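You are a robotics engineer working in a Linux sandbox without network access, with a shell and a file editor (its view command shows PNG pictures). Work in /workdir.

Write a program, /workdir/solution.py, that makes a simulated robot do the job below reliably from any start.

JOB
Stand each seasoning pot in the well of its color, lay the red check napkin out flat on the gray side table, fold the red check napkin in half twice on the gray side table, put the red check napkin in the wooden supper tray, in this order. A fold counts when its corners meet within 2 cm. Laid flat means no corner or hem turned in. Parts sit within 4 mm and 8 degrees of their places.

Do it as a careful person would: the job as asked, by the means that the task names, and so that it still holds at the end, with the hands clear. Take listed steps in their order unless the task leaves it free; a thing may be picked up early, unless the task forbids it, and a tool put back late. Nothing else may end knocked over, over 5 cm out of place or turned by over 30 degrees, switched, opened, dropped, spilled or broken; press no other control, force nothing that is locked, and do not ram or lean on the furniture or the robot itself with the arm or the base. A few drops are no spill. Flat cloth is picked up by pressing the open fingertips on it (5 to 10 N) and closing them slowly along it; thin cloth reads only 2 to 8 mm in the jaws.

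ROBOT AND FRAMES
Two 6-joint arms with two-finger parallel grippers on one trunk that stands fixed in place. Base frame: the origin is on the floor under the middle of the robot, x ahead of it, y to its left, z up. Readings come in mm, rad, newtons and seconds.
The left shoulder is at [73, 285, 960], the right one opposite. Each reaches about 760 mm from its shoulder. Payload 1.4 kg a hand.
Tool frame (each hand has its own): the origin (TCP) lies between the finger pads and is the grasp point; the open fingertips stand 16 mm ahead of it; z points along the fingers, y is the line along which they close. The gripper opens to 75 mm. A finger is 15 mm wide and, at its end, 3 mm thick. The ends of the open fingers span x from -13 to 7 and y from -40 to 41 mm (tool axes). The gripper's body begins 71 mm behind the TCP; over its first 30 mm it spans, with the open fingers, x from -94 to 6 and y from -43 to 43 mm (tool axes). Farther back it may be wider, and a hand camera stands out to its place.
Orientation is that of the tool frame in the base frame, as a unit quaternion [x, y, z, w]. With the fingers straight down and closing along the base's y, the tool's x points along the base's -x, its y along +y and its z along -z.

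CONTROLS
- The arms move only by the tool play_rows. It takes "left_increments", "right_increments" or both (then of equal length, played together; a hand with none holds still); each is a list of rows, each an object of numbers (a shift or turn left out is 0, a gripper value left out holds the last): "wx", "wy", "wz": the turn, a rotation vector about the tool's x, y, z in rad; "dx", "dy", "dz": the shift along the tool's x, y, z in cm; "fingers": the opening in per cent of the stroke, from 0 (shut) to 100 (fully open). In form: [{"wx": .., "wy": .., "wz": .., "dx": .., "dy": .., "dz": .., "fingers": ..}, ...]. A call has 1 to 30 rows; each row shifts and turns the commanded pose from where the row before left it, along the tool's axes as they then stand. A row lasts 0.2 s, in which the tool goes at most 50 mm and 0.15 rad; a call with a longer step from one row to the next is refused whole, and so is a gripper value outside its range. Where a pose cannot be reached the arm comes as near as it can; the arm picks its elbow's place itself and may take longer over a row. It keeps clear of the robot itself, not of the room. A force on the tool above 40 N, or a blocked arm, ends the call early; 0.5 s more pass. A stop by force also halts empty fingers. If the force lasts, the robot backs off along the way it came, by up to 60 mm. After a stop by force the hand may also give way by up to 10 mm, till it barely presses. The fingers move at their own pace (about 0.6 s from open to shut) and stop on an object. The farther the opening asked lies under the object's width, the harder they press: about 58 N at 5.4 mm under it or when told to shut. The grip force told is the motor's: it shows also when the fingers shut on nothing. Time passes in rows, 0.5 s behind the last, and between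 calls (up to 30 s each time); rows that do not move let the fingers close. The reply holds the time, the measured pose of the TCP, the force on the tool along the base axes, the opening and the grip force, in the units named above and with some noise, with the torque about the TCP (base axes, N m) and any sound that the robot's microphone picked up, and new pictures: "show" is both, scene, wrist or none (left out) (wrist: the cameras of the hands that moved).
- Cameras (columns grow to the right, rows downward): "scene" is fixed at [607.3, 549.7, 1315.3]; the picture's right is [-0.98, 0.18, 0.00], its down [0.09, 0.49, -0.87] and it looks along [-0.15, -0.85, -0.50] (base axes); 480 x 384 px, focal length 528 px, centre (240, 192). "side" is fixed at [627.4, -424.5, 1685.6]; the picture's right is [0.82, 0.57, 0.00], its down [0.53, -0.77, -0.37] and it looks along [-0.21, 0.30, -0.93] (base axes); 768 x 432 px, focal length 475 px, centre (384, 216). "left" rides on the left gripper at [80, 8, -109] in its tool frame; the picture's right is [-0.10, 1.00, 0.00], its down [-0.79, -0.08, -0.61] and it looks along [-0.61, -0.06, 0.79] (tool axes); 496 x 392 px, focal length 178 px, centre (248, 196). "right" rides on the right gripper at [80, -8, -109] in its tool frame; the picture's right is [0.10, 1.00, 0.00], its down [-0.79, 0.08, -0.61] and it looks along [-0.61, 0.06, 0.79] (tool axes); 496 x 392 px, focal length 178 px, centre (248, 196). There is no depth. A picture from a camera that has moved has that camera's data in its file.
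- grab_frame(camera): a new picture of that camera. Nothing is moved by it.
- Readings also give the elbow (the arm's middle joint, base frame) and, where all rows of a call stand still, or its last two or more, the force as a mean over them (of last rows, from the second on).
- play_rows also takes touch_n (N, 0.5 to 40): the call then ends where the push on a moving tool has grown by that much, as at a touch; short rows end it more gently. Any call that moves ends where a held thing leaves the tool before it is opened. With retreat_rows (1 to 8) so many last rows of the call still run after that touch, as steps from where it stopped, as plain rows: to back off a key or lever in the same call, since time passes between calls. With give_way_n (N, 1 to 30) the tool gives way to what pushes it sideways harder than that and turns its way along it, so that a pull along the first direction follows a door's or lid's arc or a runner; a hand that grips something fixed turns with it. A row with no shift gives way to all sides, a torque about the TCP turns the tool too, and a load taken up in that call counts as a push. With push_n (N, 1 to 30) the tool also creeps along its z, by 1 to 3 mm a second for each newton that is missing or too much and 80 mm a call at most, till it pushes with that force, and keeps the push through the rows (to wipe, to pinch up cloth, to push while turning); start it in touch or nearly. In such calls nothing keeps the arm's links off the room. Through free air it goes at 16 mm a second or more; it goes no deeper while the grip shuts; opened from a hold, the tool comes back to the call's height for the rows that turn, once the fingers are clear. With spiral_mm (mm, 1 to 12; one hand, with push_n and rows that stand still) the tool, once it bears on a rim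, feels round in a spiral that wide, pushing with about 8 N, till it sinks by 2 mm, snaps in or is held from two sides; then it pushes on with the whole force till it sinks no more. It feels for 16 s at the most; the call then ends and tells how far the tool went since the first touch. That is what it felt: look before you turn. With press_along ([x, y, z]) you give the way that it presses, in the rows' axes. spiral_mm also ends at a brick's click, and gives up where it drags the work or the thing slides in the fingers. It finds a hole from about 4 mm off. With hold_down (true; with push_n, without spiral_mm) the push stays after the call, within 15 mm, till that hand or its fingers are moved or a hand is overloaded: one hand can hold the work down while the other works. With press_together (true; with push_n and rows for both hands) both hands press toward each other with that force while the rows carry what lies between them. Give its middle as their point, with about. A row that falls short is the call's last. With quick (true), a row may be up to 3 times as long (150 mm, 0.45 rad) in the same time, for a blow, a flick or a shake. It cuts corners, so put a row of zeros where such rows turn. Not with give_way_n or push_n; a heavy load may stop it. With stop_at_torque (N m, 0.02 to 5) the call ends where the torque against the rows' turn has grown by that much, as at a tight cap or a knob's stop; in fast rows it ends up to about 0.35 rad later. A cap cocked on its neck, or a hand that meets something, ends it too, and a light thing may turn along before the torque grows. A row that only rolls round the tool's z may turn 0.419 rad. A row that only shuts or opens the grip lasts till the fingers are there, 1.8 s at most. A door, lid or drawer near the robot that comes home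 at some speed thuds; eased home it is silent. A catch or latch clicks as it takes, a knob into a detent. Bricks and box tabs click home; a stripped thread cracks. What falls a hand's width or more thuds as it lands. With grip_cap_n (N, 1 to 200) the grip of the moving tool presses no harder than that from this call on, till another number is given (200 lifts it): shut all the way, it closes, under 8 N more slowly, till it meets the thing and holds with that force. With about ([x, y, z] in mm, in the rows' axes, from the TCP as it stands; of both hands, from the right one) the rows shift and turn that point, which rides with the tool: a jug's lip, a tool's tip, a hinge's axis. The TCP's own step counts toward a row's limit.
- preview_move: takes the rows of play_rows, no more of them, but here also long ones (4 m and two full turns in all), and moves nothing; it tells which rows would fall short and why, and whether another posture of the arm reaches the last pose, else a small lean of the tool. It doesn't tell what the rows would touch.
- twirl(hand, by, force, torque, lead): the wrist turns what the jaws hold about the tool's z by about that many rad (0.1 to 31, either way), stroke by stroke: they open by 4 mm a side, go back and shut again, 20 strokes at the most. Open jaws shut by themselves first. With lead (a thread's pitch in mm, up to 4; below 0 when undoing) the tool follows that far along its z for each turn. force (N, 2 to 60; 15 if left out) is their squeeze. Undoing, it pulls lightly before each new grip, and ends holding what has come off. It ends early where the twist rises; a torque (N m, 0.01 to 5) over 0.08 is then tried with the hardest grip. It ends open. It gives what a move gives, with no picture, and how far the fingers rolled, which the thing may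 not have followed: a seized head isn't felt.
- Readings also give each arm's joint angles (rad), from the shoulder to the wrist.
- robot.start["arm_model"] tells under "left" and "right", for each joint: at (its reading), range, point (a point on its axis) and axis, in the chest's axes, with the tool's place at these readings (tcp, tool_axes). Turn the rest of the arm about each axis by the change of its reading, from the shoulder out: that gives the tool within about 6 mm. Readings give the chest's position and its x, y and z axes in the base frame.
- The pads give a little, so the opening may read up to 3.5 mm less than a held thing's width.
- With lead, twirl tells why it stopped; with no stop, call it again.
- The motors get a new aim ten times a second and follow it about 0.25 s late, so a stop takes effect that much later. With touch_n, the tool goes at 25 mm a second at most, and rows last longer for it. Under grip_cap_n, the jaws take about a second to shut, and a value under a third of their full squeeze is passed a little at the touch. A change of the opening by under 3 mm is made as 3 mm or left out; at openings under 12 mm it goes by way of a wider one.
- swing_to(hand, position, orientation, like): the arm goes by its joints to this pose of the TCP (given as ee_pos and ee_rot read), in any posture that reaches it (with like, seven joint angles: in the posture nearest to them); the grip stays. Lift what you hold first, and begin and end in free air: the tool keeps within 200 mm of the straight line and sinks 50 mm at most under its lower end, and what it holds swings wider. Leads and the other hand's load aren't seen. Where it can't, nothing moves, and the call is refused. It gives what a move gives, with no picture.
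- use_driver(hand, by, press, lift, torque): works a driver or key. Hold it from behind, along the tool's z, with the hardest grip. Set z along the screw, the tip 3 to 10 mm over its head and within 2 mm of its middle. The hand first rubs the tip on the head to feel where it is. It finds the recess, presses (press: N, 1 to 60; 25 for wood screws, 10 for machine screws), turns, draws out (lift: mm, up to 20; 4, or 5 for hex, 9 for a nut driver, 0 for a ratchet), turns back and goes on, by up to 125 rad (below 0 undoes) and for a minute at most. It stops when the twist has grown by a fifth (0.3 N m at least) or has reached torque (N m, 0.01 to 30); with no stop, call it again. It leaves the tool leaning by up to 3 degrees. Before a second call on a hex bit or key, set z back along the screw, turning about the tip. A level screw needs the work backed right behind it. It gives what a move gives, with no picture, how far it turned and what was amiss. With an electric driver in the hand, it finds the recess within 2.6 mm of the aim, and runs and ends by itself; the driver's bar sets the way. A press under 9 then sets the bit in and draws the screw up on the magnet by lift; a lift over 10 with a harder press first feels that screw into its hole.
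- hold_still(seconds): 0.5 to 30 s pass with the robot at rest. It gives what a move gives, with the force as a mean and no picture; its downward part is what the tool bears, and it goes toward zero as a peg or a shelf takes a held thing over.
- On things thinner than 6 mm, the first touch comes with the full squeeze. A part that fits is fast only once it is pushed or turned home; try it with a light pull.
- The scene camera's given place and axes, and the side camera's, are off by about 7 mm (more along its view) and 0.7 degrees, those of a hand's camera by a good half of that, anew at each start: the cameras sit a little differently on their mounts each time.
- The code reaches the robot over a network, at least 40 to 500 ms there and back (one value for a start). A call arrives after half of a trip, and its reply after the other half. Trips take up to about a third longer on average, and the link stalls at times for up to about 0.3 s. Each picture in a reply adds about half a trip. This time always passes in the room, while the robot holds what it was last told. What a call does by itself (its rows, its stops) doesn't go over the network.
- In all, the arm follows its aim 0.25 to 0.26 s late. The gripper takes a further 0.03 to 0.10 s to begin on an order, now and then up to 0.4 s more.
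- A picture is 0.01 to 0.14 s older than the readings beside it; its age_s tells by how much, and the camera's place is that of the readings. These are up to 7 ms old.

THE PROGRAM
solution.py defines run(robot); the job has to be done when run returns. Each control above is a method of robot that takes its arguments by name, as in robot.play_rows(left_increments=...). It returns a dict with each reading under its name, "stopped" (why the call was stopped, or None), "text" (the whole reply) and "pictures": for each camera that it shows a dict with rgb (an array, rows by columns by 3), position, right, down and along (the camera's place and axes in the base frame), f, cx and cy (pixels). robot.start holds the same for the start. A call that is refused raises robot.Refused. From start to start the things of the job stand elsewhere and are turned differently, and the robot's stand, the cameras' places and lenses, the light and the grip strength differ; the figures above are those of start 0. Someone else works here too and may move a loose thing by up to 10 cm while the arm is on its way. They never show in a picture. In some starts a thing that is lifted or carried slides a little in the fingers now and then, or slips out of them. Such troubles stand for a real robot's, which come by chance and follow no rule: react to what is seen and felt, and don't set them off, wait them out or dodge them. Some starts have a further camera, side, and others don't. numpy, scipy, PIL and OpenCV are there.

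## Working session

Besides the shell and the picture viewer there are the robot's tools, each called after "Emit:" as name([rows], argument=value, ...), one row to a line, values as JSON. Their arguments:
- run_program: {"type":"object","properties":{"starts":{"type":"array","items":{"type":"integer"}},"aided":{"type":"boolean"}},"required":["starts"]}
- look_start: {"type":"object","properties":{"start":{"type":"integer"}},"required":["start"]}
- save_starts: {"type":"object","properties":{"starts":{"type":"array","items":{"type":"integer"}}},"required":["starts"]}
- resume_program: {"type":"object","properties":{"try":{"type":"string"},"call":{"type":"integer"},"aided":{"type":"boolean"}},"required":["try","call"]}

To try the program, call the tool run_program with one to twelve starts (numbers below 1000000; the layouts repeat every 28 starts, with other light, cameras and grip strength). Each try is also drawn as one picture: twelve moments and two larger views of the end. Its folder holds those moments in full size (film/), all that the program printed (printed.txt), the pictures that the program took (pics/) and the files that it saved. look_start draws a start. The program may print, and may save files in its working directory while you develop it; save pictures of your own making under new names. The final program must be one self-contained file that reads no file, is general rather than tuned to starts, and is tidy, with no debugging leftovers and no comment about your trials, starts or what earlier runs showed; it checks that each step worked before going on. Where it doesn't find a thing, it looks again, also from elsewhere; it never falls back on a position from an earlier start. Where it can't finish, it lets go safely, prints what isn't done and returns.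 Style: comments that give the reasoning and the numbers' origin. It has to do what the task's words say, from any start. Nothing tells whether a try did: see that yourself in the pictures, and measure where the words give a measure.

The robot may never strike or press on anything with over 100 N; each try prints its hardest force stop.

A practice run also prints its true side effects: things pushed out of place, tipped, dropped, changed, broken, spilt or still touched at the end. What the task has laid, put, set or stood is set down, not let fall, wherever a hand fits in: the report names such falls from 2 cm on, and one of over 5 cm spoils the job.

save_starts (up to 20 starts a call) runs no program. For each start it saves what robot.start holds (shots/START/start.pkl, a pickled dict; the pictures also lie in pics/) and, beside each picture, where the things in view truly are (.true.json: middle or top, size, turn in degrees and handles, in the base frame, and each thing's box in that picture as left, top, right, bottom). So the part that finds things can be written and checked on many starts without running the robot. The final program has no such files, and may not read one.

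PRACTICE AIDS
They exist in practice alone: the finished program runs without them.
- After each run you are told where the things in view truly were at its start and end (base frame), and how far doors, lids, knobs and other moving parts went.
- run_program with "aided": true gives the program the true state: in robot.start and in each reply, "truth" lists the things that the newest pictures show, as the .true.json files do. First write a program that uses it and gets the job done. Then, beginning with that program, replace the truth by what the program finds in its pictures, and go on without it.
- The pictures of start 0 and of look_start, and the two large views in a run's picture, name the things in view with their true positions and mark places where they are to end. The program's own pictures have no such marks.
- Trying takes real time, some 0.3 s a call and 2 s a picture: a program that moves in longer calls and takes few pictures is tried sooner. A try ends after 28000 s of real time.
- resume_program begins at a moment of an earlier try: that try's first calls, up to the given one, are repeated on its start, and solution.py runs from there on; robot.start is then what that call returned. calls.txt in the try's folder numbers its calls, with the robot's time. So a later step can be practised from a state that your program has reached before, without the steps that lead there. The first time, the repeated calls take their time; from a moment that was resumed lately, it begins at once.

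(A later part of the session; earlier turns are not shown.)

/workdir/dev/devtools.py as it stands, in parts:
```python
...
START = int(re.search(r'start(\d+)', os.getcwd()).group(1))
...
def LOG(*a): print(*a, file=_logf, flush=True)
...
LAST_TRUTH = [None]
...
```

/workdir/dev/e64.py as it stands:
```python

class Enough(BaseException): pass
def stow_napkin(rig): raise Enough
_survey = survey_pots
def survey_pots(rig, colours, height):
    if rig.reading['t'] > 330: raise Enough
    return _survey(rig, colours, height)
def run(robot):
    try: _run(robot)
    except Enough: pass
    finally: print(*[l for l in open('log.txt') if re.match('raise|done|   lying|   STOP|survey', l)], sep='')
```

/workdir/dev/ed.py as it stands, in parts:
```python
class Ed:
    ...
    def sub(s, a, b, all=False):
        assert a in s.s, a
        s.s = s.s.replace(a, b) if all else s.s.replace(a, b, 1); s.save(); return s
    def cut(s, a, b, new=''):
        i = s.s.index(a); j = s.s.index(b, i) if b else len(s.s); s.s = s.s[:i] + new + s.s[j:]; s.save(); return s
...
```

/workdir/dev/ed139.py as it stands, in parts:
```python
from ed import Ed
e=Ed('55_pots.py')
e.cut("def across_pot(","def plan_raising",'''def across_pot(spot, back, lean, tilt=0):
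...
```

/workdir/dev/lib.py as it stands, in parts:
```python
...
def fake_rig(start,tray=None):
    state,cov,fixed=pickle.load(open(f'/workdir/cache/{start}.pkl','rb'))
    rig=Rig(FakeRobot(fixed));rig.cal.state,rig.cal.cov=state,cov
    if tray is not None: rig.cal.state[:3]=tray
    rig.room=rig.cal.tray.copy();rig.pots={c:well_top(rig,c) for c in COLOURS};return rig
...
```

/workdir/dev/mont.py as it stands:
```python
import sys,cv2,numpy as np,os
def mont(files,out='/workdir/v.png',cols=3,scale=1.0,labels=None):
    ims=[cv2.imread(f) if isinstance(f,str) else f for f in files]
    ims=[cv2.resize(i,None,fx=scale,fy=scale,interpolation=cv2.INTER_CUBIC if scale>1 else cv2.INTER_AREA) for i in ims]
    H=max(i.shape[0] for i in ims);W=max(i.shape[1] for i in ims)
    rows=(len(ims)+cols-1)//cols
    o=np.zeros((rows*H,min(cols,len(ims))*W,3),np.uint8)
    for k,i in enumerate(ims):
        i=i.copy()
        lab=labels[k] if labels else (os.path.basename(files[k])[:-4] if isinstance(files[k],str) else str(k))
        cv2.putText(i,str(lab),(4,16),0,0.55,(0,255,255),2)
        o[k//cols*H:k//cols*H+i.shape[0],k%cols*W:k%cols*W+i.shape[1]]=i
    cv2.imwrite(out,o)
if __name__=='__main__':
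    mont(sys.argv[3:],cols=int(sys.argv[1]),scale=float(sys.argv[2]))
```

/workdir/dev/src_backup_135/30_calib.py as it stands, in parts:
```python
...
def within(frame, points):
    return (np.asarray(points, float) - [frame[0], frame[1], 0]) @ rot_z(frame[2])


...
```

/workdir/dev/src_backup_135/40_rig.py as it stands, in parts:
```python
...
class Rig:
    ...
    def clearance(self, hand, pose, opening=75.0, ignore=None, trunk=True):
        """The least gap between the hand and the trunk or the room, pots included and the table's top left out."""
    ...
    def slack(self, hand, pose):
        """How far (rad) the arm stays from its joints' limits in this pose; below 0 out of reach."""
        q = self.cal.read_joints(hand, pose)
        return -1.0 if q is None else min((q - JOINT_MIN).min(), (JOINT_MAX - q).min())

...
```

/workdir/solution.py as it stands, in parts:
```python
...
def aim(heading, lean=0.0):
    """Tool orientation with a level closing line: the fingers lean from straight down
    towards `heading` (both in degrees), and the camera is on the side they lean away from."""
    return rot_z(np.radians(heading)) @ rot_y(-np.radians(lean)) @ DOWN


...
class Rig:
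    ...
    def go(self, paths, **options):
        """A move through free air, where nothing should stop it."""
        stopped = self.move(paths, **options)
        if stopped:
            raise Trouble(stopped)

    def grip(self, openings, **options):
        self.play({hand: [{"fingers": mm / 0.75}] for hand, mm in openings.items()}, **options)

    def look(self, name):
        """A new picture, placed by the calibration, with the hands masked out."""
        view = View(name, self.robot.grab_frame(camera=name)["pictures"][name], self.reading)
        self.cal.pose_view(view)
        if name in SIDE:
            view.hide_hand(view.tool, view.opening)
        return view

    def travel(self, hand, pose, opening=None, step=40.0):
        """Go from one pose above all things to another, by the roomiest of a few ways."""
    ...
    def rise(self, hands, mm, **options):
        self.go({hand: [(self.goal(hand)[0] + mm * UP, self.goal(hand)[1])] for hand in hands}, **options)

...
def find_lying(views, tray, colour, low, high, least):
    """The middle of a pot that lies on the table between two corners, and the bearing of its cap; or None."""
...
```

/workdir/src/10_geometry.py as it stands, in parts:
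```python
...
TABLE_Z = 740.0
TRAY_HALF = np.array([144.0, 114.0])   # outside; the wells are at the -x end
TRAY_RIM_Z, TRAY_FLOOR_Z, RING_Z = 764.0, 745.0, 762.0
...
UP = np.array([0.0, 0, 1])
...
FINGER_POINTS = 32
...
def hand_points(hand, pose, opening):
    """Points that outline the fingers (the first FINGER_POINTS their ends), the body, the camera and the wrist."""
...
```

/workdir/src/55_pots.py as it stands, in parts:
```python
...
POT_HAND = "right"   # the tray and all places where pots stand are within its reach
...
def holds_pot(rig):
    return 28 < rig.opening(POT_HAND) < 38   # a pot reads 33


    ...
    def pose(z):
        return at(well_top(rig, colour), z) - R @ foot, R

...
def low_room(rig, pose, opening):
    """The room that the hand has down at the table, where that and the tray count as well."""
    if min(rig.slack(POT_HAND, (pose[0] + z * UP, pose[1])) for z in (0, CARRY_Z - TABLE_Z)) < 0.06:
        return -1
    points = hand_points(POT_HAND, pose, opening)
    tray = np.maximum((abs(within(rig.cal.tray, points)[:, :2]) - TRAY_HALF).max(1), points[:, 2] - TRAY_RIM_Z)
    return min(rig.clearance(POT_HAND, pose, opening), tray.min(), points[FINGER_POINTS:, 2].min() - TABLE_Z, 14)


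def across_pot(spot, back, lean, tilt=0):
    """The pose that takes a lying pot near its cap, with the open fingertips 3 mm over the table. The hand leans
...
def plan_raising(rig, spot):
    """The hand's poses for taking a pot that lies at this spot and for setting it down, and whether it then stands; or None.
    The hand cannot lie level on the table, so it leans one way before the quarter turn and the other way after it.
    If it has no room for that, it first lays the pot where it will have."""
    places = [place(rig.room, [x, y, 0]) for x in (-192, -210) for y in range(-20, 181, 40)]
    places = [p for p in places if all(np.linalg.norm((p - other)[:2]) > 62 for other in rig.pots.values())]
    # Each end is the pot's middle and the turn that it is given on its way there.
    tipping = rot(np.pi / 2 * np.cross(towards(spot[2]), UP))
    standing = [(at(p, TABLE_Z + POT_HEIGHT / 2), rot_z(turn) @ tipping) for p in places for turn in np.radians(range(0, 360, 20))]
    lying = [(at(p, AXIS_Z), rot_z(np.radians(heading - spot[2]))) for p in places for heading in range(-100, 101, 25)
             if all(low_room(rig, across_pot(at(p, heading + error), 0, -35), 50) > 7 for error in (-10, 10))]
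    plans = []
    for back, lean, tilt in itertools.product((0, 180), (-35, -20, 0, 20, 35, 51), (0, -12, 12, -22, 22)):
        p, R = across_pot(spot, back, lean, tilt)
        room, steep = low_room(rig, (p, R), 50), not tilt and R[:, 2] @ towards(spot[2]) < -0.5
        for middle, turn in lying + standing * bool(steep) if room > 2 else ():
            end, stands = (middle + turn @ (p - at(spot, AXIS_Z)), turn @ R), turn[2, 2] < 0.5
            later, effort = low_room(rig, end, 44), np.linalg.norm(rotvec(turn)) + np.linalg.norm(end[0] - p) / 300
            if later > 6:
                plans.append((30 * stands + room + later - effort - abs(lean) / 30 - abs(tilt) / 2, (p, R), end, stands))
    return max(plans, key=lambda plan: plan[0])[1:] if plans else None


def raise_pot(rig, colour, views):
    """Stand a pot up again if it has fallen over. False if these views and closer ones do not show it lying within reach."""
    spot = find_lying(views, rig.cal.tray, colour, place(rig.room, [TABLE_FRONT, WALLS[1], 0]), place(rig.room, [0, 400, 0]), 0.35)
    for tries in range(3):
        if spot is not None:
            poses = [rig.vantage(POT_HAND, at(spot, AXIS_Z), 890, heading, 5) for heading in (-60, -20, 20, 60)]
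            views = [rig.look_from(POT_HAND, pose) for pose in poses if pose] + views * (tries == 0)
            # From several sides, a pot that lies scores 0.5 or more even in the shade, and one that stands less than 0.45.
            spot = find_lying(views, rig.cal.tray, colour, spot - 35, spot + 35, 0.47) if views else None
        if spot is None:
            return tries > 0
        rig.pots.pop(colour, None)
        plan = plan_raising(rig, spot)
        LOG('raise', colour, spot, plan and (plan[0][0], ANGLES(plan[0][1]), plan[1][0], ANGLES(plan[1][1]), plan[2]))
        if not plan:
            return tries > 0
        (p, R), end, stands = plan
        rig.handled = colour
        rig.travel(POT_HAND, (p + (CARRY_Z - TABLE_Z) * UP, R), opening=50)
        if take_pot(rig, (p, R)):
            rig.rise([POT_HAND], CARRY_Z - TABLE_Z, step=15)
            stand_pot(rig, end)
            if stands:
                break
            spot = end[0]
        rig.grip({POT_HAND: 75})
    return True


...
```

Emit:
run_program(starts=[122,150,174,180,195], aided=true)

```text
start 122: the program ran to its end; ended at 167 s after 128 calls; force stops 0; side effects: none; picture: runs/135_start122/film.png
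truly, at the start (base frame, mm): white seasoning pot middle [329.0, -483.0, 768.0], turned -54.0 degrees; black seasoning pot middle [328.0, -318.0, 768.0], turned -29.0 degrees; red seasoning pot middle [320.0, -549.0, 768.0], turned 21.0 degrees; green seasoning pot middle [392.0, -276.0, 768.0], turned -112.0 degrees; red check napkin middle [516.0, -100.0, 756.0], its own corners [[459.0, -115.0, 741.0], [514.0, -184.0, 741.0], [575.0, -143.0, 741.0], [492.0, 26.0, 741.0]], 24% lying open; gray side table top [485.0, 15.0, 740.0], turned -90.0 degrees; wooden supper tray top [557.0, -430.0, 745.0], turned -90.0 degrees; piston ring middle [420.0, 120.0, 744.0], turned -90.0 degrees; roll of ground lamb middle [510.0, 117.0, 777.0], turned -90.0 degrees; small ceramic coaster middle [510.0, 117.0, 743.0], turned 0.0 degrees; wooden supper tray middle [530.0, -430.0, 752.0], turned -90.0 degrees; piston middle [425.0, 205.0, 757.0], turned -90.0 degrees; hand wheel middle [347.0, 235.0, 747.0], turned -90.0 degrees; stuffer barrel middle [510.0, 199.0, 782.0], turned -90.0 degrees; stuffing nozzle middle [350.0, 332.0, 750.0], turned 0.0 degrees
truly, at the end (base frame, mm): white seasoning pot middle [420.0, -349.0, 774.0], turned -54.0 degrees; black seasoning pot middle [420.0, -403.0, 774.0], turned -29.0 degrees; red seasoning pot middle [418.0, -457.0, 774.0], turned 111.0 degrees; green seasoning pot middle [420.0, -510.0, 774.0], turned -112.0 degrees; red check napkin middle [516.0, -100.0, 756.0], its own corners [[459.0, -115.0, 741.0], [514.0, -184.0, 741.0], [575.0, -143.0, 741.0], [492.0, 26.0, 741.0]], 24% lying open; gray side table top [485.0, 15.0, 740.0], turned -90.0 degrees; wooden supper tray top [557.0, -430.0, 745.0], turned -90.0 degrees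; stuffing nozzle middle [350.0, 332.0, 750.0], turned 0.0 degrees; spindle middle [355.0, 440.0, 784.0], turned 0.0 degrees; hand wheel middle [347.0, 235.0, 747.0], turned -90.0 degrees; spindle holder middle [355.0, 440.0, 755.0], turned -90.0 degrees; brass nut middle [333.0, 507.0, 747.0], turned 0.0 degrees; piston middle [425.0, 205.0, 757.0], turned -90.0 degrees; stuffer base middle [473.0, 335.0, 820.0], turned -90.0 degrees; post sleeve middle [390.0, 520.0, 752.0], turned -90.0 degrees; brass nut middle [333.0, 565.0, 747.0], turned 0.0 degrees
survey {'green': [395.0, -277.0], 'red': [323.0, -553.0], 'black': [331.0, -320.0], 'white': [332.0, -487.0]}
done green True True 79.2
done black True True 105.3
done white True True 131.8
done red True True 160.7

start 150: the program ran to its end; ended at 339 s after 275 calls; force stops 0; side effects: none; picture: runs/135_start150/film.png
truly, at the start (base frame, mm): white seasoning pot middle [329.0, -483.0, 768.0], turned -54.0 degrees; black seasoning pot middle [328.0, -318.0, 768.0], turned -29.0 degrees; red seasoning pot middle [320.0, -549.0, 768.0], turned 21.0 degrees; green seasoning pot middle [392.0, -276.0, 768.0], turned -112.0 degrees; red check napkin middle [516.0, -100.0, 756.0], its own corners [[459.0, -115.0, 741.0], [514.0, -184.0, 741.0], [575.0, -143.0, 741.0], [492.0, 26.0, 741.0]], 24% lying open; gray side table top [485.0, 15.0, 740.0], turned -90.0 degrees; wooden supper tray top [557.0, -430.0, 745.0], turned -90.0 degrees; wooden supper tray middle [530.0, -430.0, 752.0], turned -90.0 degrees; piston ring middle [420.0, 120.0, 744.0], turned -90.0 degrees; roll of ground lamb middle [510.0, 117.0, 777.0], turned -90.0 degrees; small ceramic coaster middle [510.0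, 117.0, 743.0], turned 0.0 degrees; hand wheel middle [347.0, 235.0, 747.0], turned -90.0 degrees; piston middle [425.0, 205.0, 757.0], turned -90.0 degrees; stuffer barrel middle [510.0, 199.0, 782.0], turned -90.0 degrees; stuffing nozzle middle [350.0, 332.0, 750.0], turned 0.0 degrees
truly, at the end (base frame, mm): white seasoning pot middle [357.0, -519.0, 757.0], turned -158.0 degrees; black seasoning pot middle [420.0, -403.0, 774.0], turned -29.0 degrees; red seasoning pot middle [419.0, -457.0, 774.0], turned 21.0 degrees; green seasoning pot middle [420.0, -511.0, 774.0], turned -113.0 degrees; red check napkin middle [516.0, -100.0, 756.0], its own corners [[459.0, -115.0, 741.0], [514.0, -184.0, 741.0], [575.0, -143.0, 741.0], [492.0, 26.0, 741.0]], 24% lying open; gray side table top [485.0, 15.0, 740.0], turned -90.0 degrees; wooden supper tray top [557.0, -430.0, 745.0], turned -90.0 degrees; wooden supper tray middle [530.0, -430.0, 752.0], turned -90.0 degrees; stuffing nozzle middle [350.0, 332.0, 750.0], turned 0.0 degrees; spindle middle [355.0, 440.0, 784.0], turned 0.0 degrees; hand wheel middle [347.0, 235.0, 747.0], turned -90.0 degrees; spindle holder middle [355.0, 440.0, 755.0], turned -90.0 degrees; piston middle [425.0, 205.0, 757.0], turned -90.0 degrees; stuffer base middle [473.0, 335.0, 820.0], turned -90.0 degrees; piston ring middle [420.0, 120.0, 744.0], turned -90.0 degrees; stuffer barrel middle [510.0, 199.0, 782.0], turned -90.0 degrees
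survey {'green': [394.0, -276.0], 'red': [322.0, -552.0], 'black': [330.0, -319.0], 'white': [331.0, -486.0]}
done green True True 72.8
done black True True 97.0
   STOP ['right'] stopped in row 6 (right hand): the held thing left the tool; the commanded pose is now the 108.0
done white True False 110.2
survey {'red': [322.0, -552.0]}
   lying white [ 349.1 -522.7  118. ] 0.69 -0.2
   lying white [ 346.6 -522.7  113. ] 0.66 -0.27
raise white [ 346.6 -522.7  293. ] None
done red True True 151.7
survey {}
   lying white [ 360.6 -523.2  111. ] 0.72 -0.2
   lying white [ 359.6 -523.7  113. ] 0.74 -0.25
raise white [ 359.6 -523.7  293. ] None
survey {}
   lying white [ 359.1 -518.7  114. ] 0.73 -0.19
   lying white [ 358.6 -519.7  113. ] 0.74 -0.32
raise white [ 358.6 -519.7  293. ] None
survey {}
   lying white [ 361.1 -523.2  109. ] 0.71 -0.19
   lying white [ 360.6 -523.2  108. ] 0.74 -0.28
raise white [ 360.6 -523.2  288. ] None
survey {}
   lying white [ 360.6 -523.7  111. ] 0.72 -0.19
   lying white [ 360.1 -524.7  110. ] 0.75 -0.25
raise white [ 360.1 -524.7  290. ] None
survey {}
   lying white [ 358.6 -519.7  114. ] 0.73 -0.18
   lying white [ 358.1 -520.2  113. ] 0.74 -0.26
raise white [ 358.1 -520.2  293. ] None
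survey {}
   lying white [ 360.6 -523.7  107. ] 0.71 -0.17
   lying white [ 360.1 -524.7  110. ] 0.75 -0.21
raise white [ 360.1 -524.7  290. ] None
survey {}
   lying white [ 359.6 -524.2  115. ] 0.72 -0.17
   lying white [ 360.1 -524.2  112. ] 0.76 -0.24
raise white [ 360.1 -524.2  292. ] None
survey {}
   lying white [ 359.1 -519.2  113. ] 0.71 -0.18
   lying white [ 358.6 -520.2  113. ] 0.73 -0.26
raise white [ 358.6 -520.2  293. ] None
survey {}
   lying white [ 360.6 -523.7  107. ] 0.72 -0.14
   lying white [ 359.6 -524.7  112. ] 0.74 -0.23
raise white [ 359.6 -524.7  292. ] None
survey {}

start 174: the program ran to its end; ended at 139 s after 115 calls; force stops 0; side effects: none; picture: runs/135_start174/film.png
truly, at the start (base frame, mm): white seasoning pot middle [245.0, -316.0, 768.0], turned -4.0 degrees; black seasoning pot middle [294.0, -382.0, 768.0], turned 66.0 degrees; red seasoning pot middle [256.0, -237.0, 768.0], turned -7.0 degrees; green seasoning pot middle [297.0, -172.0, 768.0], turned -3.0 degrees; red check napkin middle [423.0, 13.0, 761.0], its own corners [[377.0, 27.0, 741.0], [411.0, -65.0, 741.0], [456.0, -42.0, 742.0], [459.0, 134.0, 741.0]], 21% lying open; gray side table top [435.0, 115.0, 740.0], turned -90.0 degrees; wooden supper tray top [507.0, -330.0, 745.0], turned -90.0 degrees; piston ring middle [370.0, 220.0, 744.0], turned -90.0 degrees; wooden supper tray middle [480.0, -330.0, 752.0], turned -90.0 degrees; roll of ground lamb middle [460.0, 217.0, 777.0], turned -90.0 degrees; small ceramic coaster middle [460.0, 217.0, 743.0], turned 0.0 degrees; piston middle [375.0, 305.0, 757.0], turned -90.0 degrees; hand wheel middle [297.0, 335.0, 747.0], turned -90.0 degrees; stuffer barrel middle [460.0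, 299.0, 782.0], turned -90.0 degrees; stuffing nozzle middle [300.0, 432.0, 750.0], turned 0.0 degrees
truly, at the end (base frame, mm): white seasoning pot middle [370.0, -248.0, 774.0], turned 116.0 degrees; black seasoning pot middle [368.0, -302.0, 774.0], turned 21.0 degrees; red seasoning pot middle [368.0, -356.0, 774.0], turned -142.0 degrees; green seasoning pot middle [368.0, -410.0, 774.0], turned -3.0 degrees; red check napkin middle [423.0, 13.0, 761.0], its own corners [[377.0, 27.0, 741.0], [411.0, -65.0, 741.0], [456.0, -42.0, 742.0], [459.0, 134.0, 741.0]], 21% lying open; gray side table top [435.0, 115.0, 740.0], turned -90.0 degrees; wooden supper tray top [507.0, -330.0, 745.0], turned -90.0 degrees; stuffing nozzle middle [300.0, 432.0, 750.0], turned 0.0 degrees; piston middle [375.0, 305.0, 757.0], turned -90.0 degrees; piston ring middle [370.0, 220.0, 744.0], turned -90.0 degrees; spindle middle [305.0, 540.0, 784.0], turned 0.0 degrees; stuffer barrel middle [460.0, 299.0, 782.0], turned -90.0 degrees; spindle holder middle [305.0, 540.0, 755.0], turned -90.0 degrees; stuffer base middle [423.0, 435.0, 820.0], turned -90.0 degrees; roll of ground lamb middle [460.0, 217.0, 777.0], turned -90.0 degrees; wooden supper tray middle [480.0, -330.0, 752.0], turned -90.0 degrees
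survey {'green': [299.0, -172.0], 'red': [259.0, -237.0], 'black': [297.0, -384.0], 'white': [248.0, -318.0]}
done green True True 66.3
done black True True 88.1
done white True True 111.6
done red True True 132.9

start 180: the program ran to its end; ended at 170 s after 117 calls; force stops 0; side effects: none; picture: runs/135_start180/film.png
truly, at the start (base frame, mm): white seasoning pot middle [349.0, -391.0, 768.0], turned -94.0 degrees; black seasoning pot middle [328.0, -209.0, 768.0], turned -130.0 degrees; red seasoning pot middle [304.0, -453.0, 768.0], turned -83.0 degrees; green seasoning pot middle [472.0, -209.0, 768.0], turned 67.0 degrees; red check napkin middle [472.0, -63.0, 762.0], its own corners [[417.0, -82.0, 745.0], [471.0, -143.0, 741.0], [514.0, -113.0, 741.0], [456.0, 76.0, 753.0]], 21% lying open; gray side table top [485.0, 65.0, 740.0], turned -90.0 degrees; wooden supper tray top [557.0, -380.0, 745.0], turned -90.0 degrees; piston ring middle [420.0, 170.0, 744.0], turned -90.0 degrees; roll of ground lamb middle [510.0, 167.0, 777.0], turned -90.0 degrees; hand wheel middle [347.0, 285.0, 747.0], turned -90.0 degrees; piston middle [425.0, 255.0, 757.0], turned -90.0 degrees; wooden supper tray middle [530.0, -380.0, 752.0], turned -90.0 degrees; small ceramic coaster middle [510.0, 167.0, 743.0], turned 0.0 degrees; stuffer barrel middle [510.0, 249.0, 782.0], turned -90.0 degrees; stuffing nozzle middle [350.0, 382.0, 750.0], turned 0.0 degrees
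truly, at the end (base frame, mm): white seasoning pot middle [418.0, -298.0, 774.0], turned -3.0 degrees; black seasoning pot middle [418.0, -352.0, 774.0], turned -130.0 degrees; red seasoning pot middle [418.0, -406.0, 774.0], turned 7.0 degrees; green seasoning pot middle [418.0, -461.0, 774.0], turned 67.0 degrees; red check napkin middle [472.0, -63.0, 762.0], its own corners [[417.0, -82.0, 745.0], [471.0, -143.0, 741.0], [514.0, -113.0, 741.0], [456.0, 76.0, 753.0]], 21% lying open; gray side table top [485.0, 65.0, 740.0], turned -90.0 degrees; wooden supper tray top [557.0, -380.0, 745.0], turned -90.0 degrees; hand wheel middle [347.0, 285.0, 747.0], turned -90.0 degrees; stuffing nozzle middle [350.0, 382.0, 750.0], turned 0.0 degrees; spindle middle [355.0, 490.0, 784.0], turned 0.0 degrees; spindle holder middle [355.0, 490.0, 755.0], turned -90.0 degrees; piston middle [425.0, 255.0, 757.0], turned -90.0 degrees; piston ring middle [420.0, 170.0, 744.0], turned -90.0 degrees; stuffer base middle [473.0, 385.0, 820.0], turned -90.0 degrees; brass nut middle [333.0, 557.0, 747.0], turned 0.0 degrees; stuffer barrel middle [510.0, 249.0, 782.0], turned -90.0 degrees
survey {'green': [479.0, -211.0], 'red': [307.0, -457.0], 'black': [333.0, -212.0], 'white': [353.0, -394.0]}
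done green True True 81.2
done black True True 106.2
done white True True 132.1
done red True True 162.1

start 195: the program ran to its end; ended at 193 s after 144 calls; force stops 0; side effects: none; picture: runs/135_start195/film.png
truly, at the start (base frame, mm): white seasoning pot middle [384.0, -142.0, 768.0], turned 171.0 degrees; black seasoning pot middle [330.0, -359.0, 768.0], turned 146.0 degrees; red seasoning pot middle [344.0, -500.0, 768.0], turned 44.0 degrees; green seasoning pot middle [335.0, -204.0, 768.0], turned -144.0 degrees; red check napkin middle [523.0, -29.0, 761.0], its own corners [[479.0, -21.0, 743.0], [506.0, -101.0, 741.0], [567.0, -91.0, 757.0], [534.0, 101.0, 744.0]], 20% lying open; gray side table top [485.0, 65.0, 740.0], turned -90.0 degrees; wooden supper tray top [557.0, -380.0, 745.0], turned -90.0 degrees; piston ring middle [420.0, 170.0, 744.0], turned -90.0 degrees; wooden supper tray middle [530.0, -380.0, 752.0], turned -90.0 degrees; roll of ground lamb middle [510.0, 167.0, 777.0], turned -90.0 degrees; hand wheel middle [347.0, 285.0, 747.0], turned -90.0 degrees; piston middle [425.0, 255.0, 757.0], turned -90.0 degrees; small ceramic coaster middle [510.0, 167.0, 743.0], turned 0.0 degrees; stuffer barrel middle [510.0, 249.0, 782.0], turned -90.0 degrees; stuffing nozzle middle [350.0, 382.0, 750.0], turned 0.0 degrees
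truly, at the end (base frame, mm): white seasoning pot middle [420.0, -298.0, 774.0], turned -144.0 degrees; black seasoning pot middle [419.0, -352.0, 774.0], turned 146.0 degrees; red seasoning pot middle [418.0, -406.0, 774.0], turned 117.0 degrees; green seasoning pot middle [420.0, -460.0, 774.0], turned -129.0 degrees; red check napkin middle [523.0, -29.0, 761.0], its own corners [[479.0, -21.0, 743.0], [506.0, -101.0, 741.0], [567.0, -91.0, 757.0], [534.0, 101.0, 744.0]], 20% lying open; gray side table top [485.0, 65.0, 740.0], turned -90.0 degrees; wooden supper tray top [557.0, -380.0, 745.0], turned -90.0 degrees; hand wheel middle [347.0, 285.0, 747.0], turned -90.0 degrees; stuffing nozzle middle [350.0, 382.0, 750.0], turned 0.0 degrees; spindle middle [355.0, 490.0, 784.0], turned 0.0 degrees; spindle holder middle [355.0, 490.0, 755.0], turned -90.0 degrees; piston middle [425.0, 255.0, 757.0], turned -90.0 degrees; piston ring middle [420.0, 170.0, 744.0], turned -90.0 degrees; stuffer base middle [473.0, 385.0, 820.0], turned -90.0 degrees; brass nut middle [333.0, 557.0, 747.0], turned 0.0 degrees; stuffer barrel middle [510.0, 249.0, 782.0], turned -90.0 degrees
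survey {'green': [338.0, -202.0], 'red': [348.0, -500.0], 'black': [333.0, -357.0], 'white': [388.0, -138.0]}
done black True True 76.8
done green True True 101.0
done white True True 126.4
   STOP ['right'] stopped in row 5 (right hand): the held thing left the tool; the commanded pose is now the 140.3
done red True False 143.7
survey {'red': [353.0, -505.0]}
   lying red [ 352.5 -509.1  137. ] 0.39 -0.01
   lying red [ 367.  -528.1  115. ] 0.46 -0.0
done red True True 187.0
```

```bash
cd /workdir/dev; cat > t107.py <<'E'
from lib import *
rig=fake_rig(150); print(rig.room); del rig.pots['white']
def parts(pose,opening):
    sl=min(rig.slack(POT_HAND, (pose[0] + z * UP, pose[1])) for z in (0, 77))
    points = hand_points(POT_HAND, pose, opening)
    tray = np.maximum((abs(within(rig.cal.tray, points)[:, :2]) - TRAY_HALF).max(1), points[:, 2] - TRAY_RIM_Z)
    P=rig.pots; rig.pots={}; c0=rig.clearance(POT_HAND,pose,opening); rig.pots=P
    return round(sl,2), round(c0), round(rig.clearance(POT_HAND, pose, opening)), round(tray.min()), round(points[FINGER_POINTS:, 2].min() - TABLE_Z)
for spot in ([346.6,-522.7,293],[360,-523,293]):
  spot=np.array(spot)
  for back,lean in itertools.product((0,180),(-35,-20,0,20,35,51)):
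    print(back,lean,[parts(across_pot(spot,back,lean,t),50) for t in (-22,-12,0,12,22)])
E
python3 t107.py
```

```text
[ 532.84 -433.06   -0.  ]
0 -35 [(np.float64(-0.61), -118, -118, 2, 6), (np.float64(-0.51), -129, -129, 4, 9), (np.float64(-0.45), -141, -141, 4, 13), (np.float64(-0.47), -153, -153, 4, 9), (np.float64(-0.33), -163, -163, 6, 6)]
0 -20 [(np.float64(-0.47), -80, -80, 3, 27), (np.float64(-0.22), -94, -94, 4, 29), (np.float64(-0.01), -109, -109, 3, 30), (np.float64(0.11), -125, -125, 4, 29), (np.float64(0.18), -137, -137, 6, 27)]
0 0 [(np.float64(0.13), -26, -26, 1, 32), (np.float64(0.31), -39, -39, 2, 36), (np.float64(0.5), -57, -57, 2, 40), (np.float64(0.63), -75, -75, 3, 36), (np.float64(0.72), -90, -90, 7, 32)]
0 20 [(np.float64(0.58), 1, 1, -2, 30), (np.float64(0.75), -7, -7, 0, 34), (np.float64(0.95), -15, -15, 2, 38), (np.float64(0.95), -22, -22, 5, 34), (np.float64(0.86), -34, -34, 8, 30)]
0 35 [(np.float64(0.87), 25, 1, 2, 26), (np.float64(0.96), 17, 10, 4, 30), (np.float64(0.82), 8, 8, 4, 33), (np.float64(0.7), -1, -1, 5, 30), (np.float64(0.62), -8, -8, 11, 26)]
0 51 [(np.float64(0.72), 42, 7, 1, 8), (np.float64(0.71), 40, 13, 3, 6), (np.float64(0.6), 34, 24, 4, 4), (np.float64(0.5), 25, 25, 6, 3), (np.float64(0.43), 18, 18, 9, 2)]
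180 -35 [(np.float64(-0.39), 46, 5, 1, 6), (np.float64(-0.41), 45, 12, 3, 9), (np.float64(-0.41), 39, 18, 5, 13), (np.float64(-0.39), 26, 25, 7, 9), (np.float64(-0.36), 15, 15, 11, 6)]
180 -20 [(np.float64(-0.32), 27, 1, -1, 27), (np.float64(-0.38), 16, 5, 1, 29), (np.float64(-0.42), 4, 4, 3, 30), (np.float64(-0.45), -9, -9, 7, 29), (np.float64(-0.45), -19, -19, 10, 27)]
180 0 [(np.float64(-0.31), -19, -19, 0, 32), (np.float64(-0.4), -27, -27, 2, 36), (np.float64(-0.49), -37, -37, 3, 40), (np.float64(-0.57), -46, -46, 7, 36), (np.float64(-0.64), -54, -54, 9, 32)]
180 20 [(np.float64(-0.34), -53, -53, 0, 30), (np.float64(-0.46), -59, -59, 2, 34), (np.float64(-0.6), -66, -66, 3, 38), (np.float64(-0.74), -72, -72, 8, 34), (np.float64(-0.86), -77, -77, 11, 30)]
180 35 [(np.float64(-0.53), -70, -70, -4, 26), (np.float64(-0.53), -74, -74, -1, 30), (np.float64(-0.69), -81, -81, 2, 33), (np.float64(-0.87), -89, -89, 7, 30), (np.float64(-1.02), -104, -104, 11, 26)]
180 51 [(np.float64(-0.82), -88, -88, -5, 2), (np.float64(-0.78), -98, -98, -4, 3), (np.float64(-0.8), -112, -112, -3, 4), (np.float64(-1.0), -127, -127, 5, 6), (np.float64(-0.99), -139, -139, 12, 8)]
0 -35 [(-1.0, -117, -117, -6, 6), (np.float64(-0.51), -128, -128, -7, 9), (np.float64(-0.52), -140, -140, -8, 13), (np.float64(-0.43), -153, -153, -6, 9), (np.float64(-0.43), -163, -163, 0, 6)]
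0 -20 [(np.float64(-0.44), -80, -80, -5, 27), (np.float64(-0.35), -93, -93, -5, 29), (np.float64(-0.06), -109, -109, -6, 30), (np.float64(0.07), -124, -124, -5, 29), (np.float64(0.15), -137, -137, -1, 27)]
0 0 [(np.float64(0.07), -26, -26, -6, 32), (np.float64(0.27), -38, -38, -5, 36), (np.float64(0.47), -56, -56, -7, 40), (np.float64(0.61), -74, -74, -8, 36), (np.float64(0.71), -89, -89, -1, 32)]
0 20 [(np.float64(0.54), 1, 1, -7, 30), (np.float64(0.72), -7, -7, -7, 34), (np.float64(0.92), -15, -15, -7, 38), (np.float64(1.0), -22, -22, -3, 34), (np.float64(0.91), -34, -34, 0, 30)]
0 35 [(np.float64(0.87), 25, -6, -7, 26), (np.float64(1.01), 16, 2, -6, 30), (np.float64(0.87), 7, 7, -6, 33), (np.float64(0.75), -1, -1, -4, 30), (np.float64(0.66), -8, -8, 0, 26)]
0 51 [(np.float64(0.71), 41, -1, -8, 8), (np.float64(0.77), 40, 4, -6, 6), (np.float64(0.65), 34, 11, -5, 4), (np.float64(0.55), 25, 12, -6, 3), (np.float64(0.47), 18, 15, -1, 2)]
180 -35 [(np.float64(-0.38), 46, -4, -8, 6), (np.float64(-0.4), 45, 0, -8, 9), (np.float64(-0.4), 39, 5, -8, 13), (np.float64(-0.37), 26, 12, -2, 9), (np.float64(-0.34), 14, 14, 0, 6)]
180 -20 [(np.float64(-0.3), 27, -9, -8, 27), (np.float64(-0.36), 16, -6, -6, 29), (np.float64(-0.4), 3, 0, -6, 30), (np.float64(-0.42), -9, -9, -3, 29), (np.float64(-0.43), -19, -19, 1, 27)]
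180 0 [(np.float64(-0.29), -19, -19, -7, 32), (np.float64(-0.38), -28, -28, -7, 36), (np.float64(-0.47), -37, -37, -7, 40), (np.float64(-0.55), -47, -47, -6, 36), (np.float64(-0.61), -55, -55, -1, 32)]
180 20 [(np.float64(-0.33), -54, -54, -7, 30), (np.float64(-0.44), -60, -60, -6, 34), (np.float64(-0.58), -66, -66, -6, 38), (np.float64(-0.71), -72, -72, -3, 34), (np.float64(-0.83), -77, -77, 0, 30)]
180 35 [(np.float64(-0.7), -71, -71, -9, 26), (np.float64(-0.51), -74, -74, -8, 30), (np.float64(-0.68), -81, -81, -6, 33), (np.float64(-0.85), -89, -89, -1, 30), (np.float64(-1.0), -103, -103, 0, 26)]
180 51 [(np.float64(-0.84), -88, -88, -11, 2), (np.float64(-0.79), -97, -97, -10, 3), (np.float64(-0.79), -112, -112, -9, 4), (np.float64(-0.99), -126, -126, -3, 6), (np.float64(-1.0), -139, -139, 2, 8)]
```

```bash
cd /workdir/dev; cat > ed140.py <<'E'
from ed import Ed
e=Ed('55_pots.py')
e.sub("(-35, -20, 0, 20, 35, 51)","(-35, -20, 0, 20, 35, 43, 51)")
e.sub('''where that and the tray count as well."""''','''where that counts as well. A finger may brush the tray."""''')
e.sub("tray.min(), points[FINGER_POINTS:, 2]","tray.min() + 4, points[FINGER_POINTS:, 2]")
e.cut("            # From several sides, a pot","        if spot is None:\n            return tries",'''            # From several sides, a pot that lies scores 0.55 to 0.75, or less in deep shade, and one that stands up to 0.46.
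            least = 0.52 if colour in rig.pots else 0.44
            spot = find_lying(views, rig.cal.tray, colour, spot - 35, spot + 35, least) if views else None
''')
E
python3 ed140.py; cd ..; cat > dev/e65.py <<'E'

_put, COUNT = put_pot, [0]
def put_pot(rig, colour, R, foot, origin):
    COUNT[0] += 1
    if COUNT[0] == 1 + START % 2 and holds_pot(rig):
        dice = np.random.default_rng(START); p = origin[0] + 8 * UP
        poses = [(p, aim(h, lean)) for h in range(-120, 121, 15) for lean in (-42, 42)]
        poses = [q for q in poses if low_room(rig, q, 60) > 8]
        if poses:
            q = poses[dice.integers(len(poses))]
            rig.travel('right', (q[0] + 70 * UP, q[1])); rig.go({'right': [q]}); rig.grip({'right': 60}); rig.rise(['right'], 75)
            LOG('raise: toppled on purpose', colour, rig.reading['t'])
            return False
    if COUNT[0] > 1 + START % 2:
        r = _put(rig, colour, R, foot, origin); LOG('done', colour, r, rig.reading['t']); raise Enough
    return _put(rig, colour, R, foot, origin)
_raise = raise_pot
def raise_pot(rig, colour, views):
    r = _raise(rig, colour, views); rig.look('right')
    LOG('raise result', r, rig.reading['t'], [(t['centre'], t['tilt']) for t in LAST_TRUTH[0] or [] if t['name'] == colour + ' seasoning pot'])
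    if r and rig.reading['t'] > 170: raise Enough
    return r
_survey2 = survey_pots
def survey_pots(rig, colours, height):
    if rig.reading['t'] > 200: raise Enough
    return _survey2(rig, colours, height)
E
python3 dev/build.py src/90_run.py dev/devtools.py dev/cloth3.py dev/e63.py dev/e64.py dev/e65.py; python3 -m py_compile solution.py
```

```text
(no output)
```

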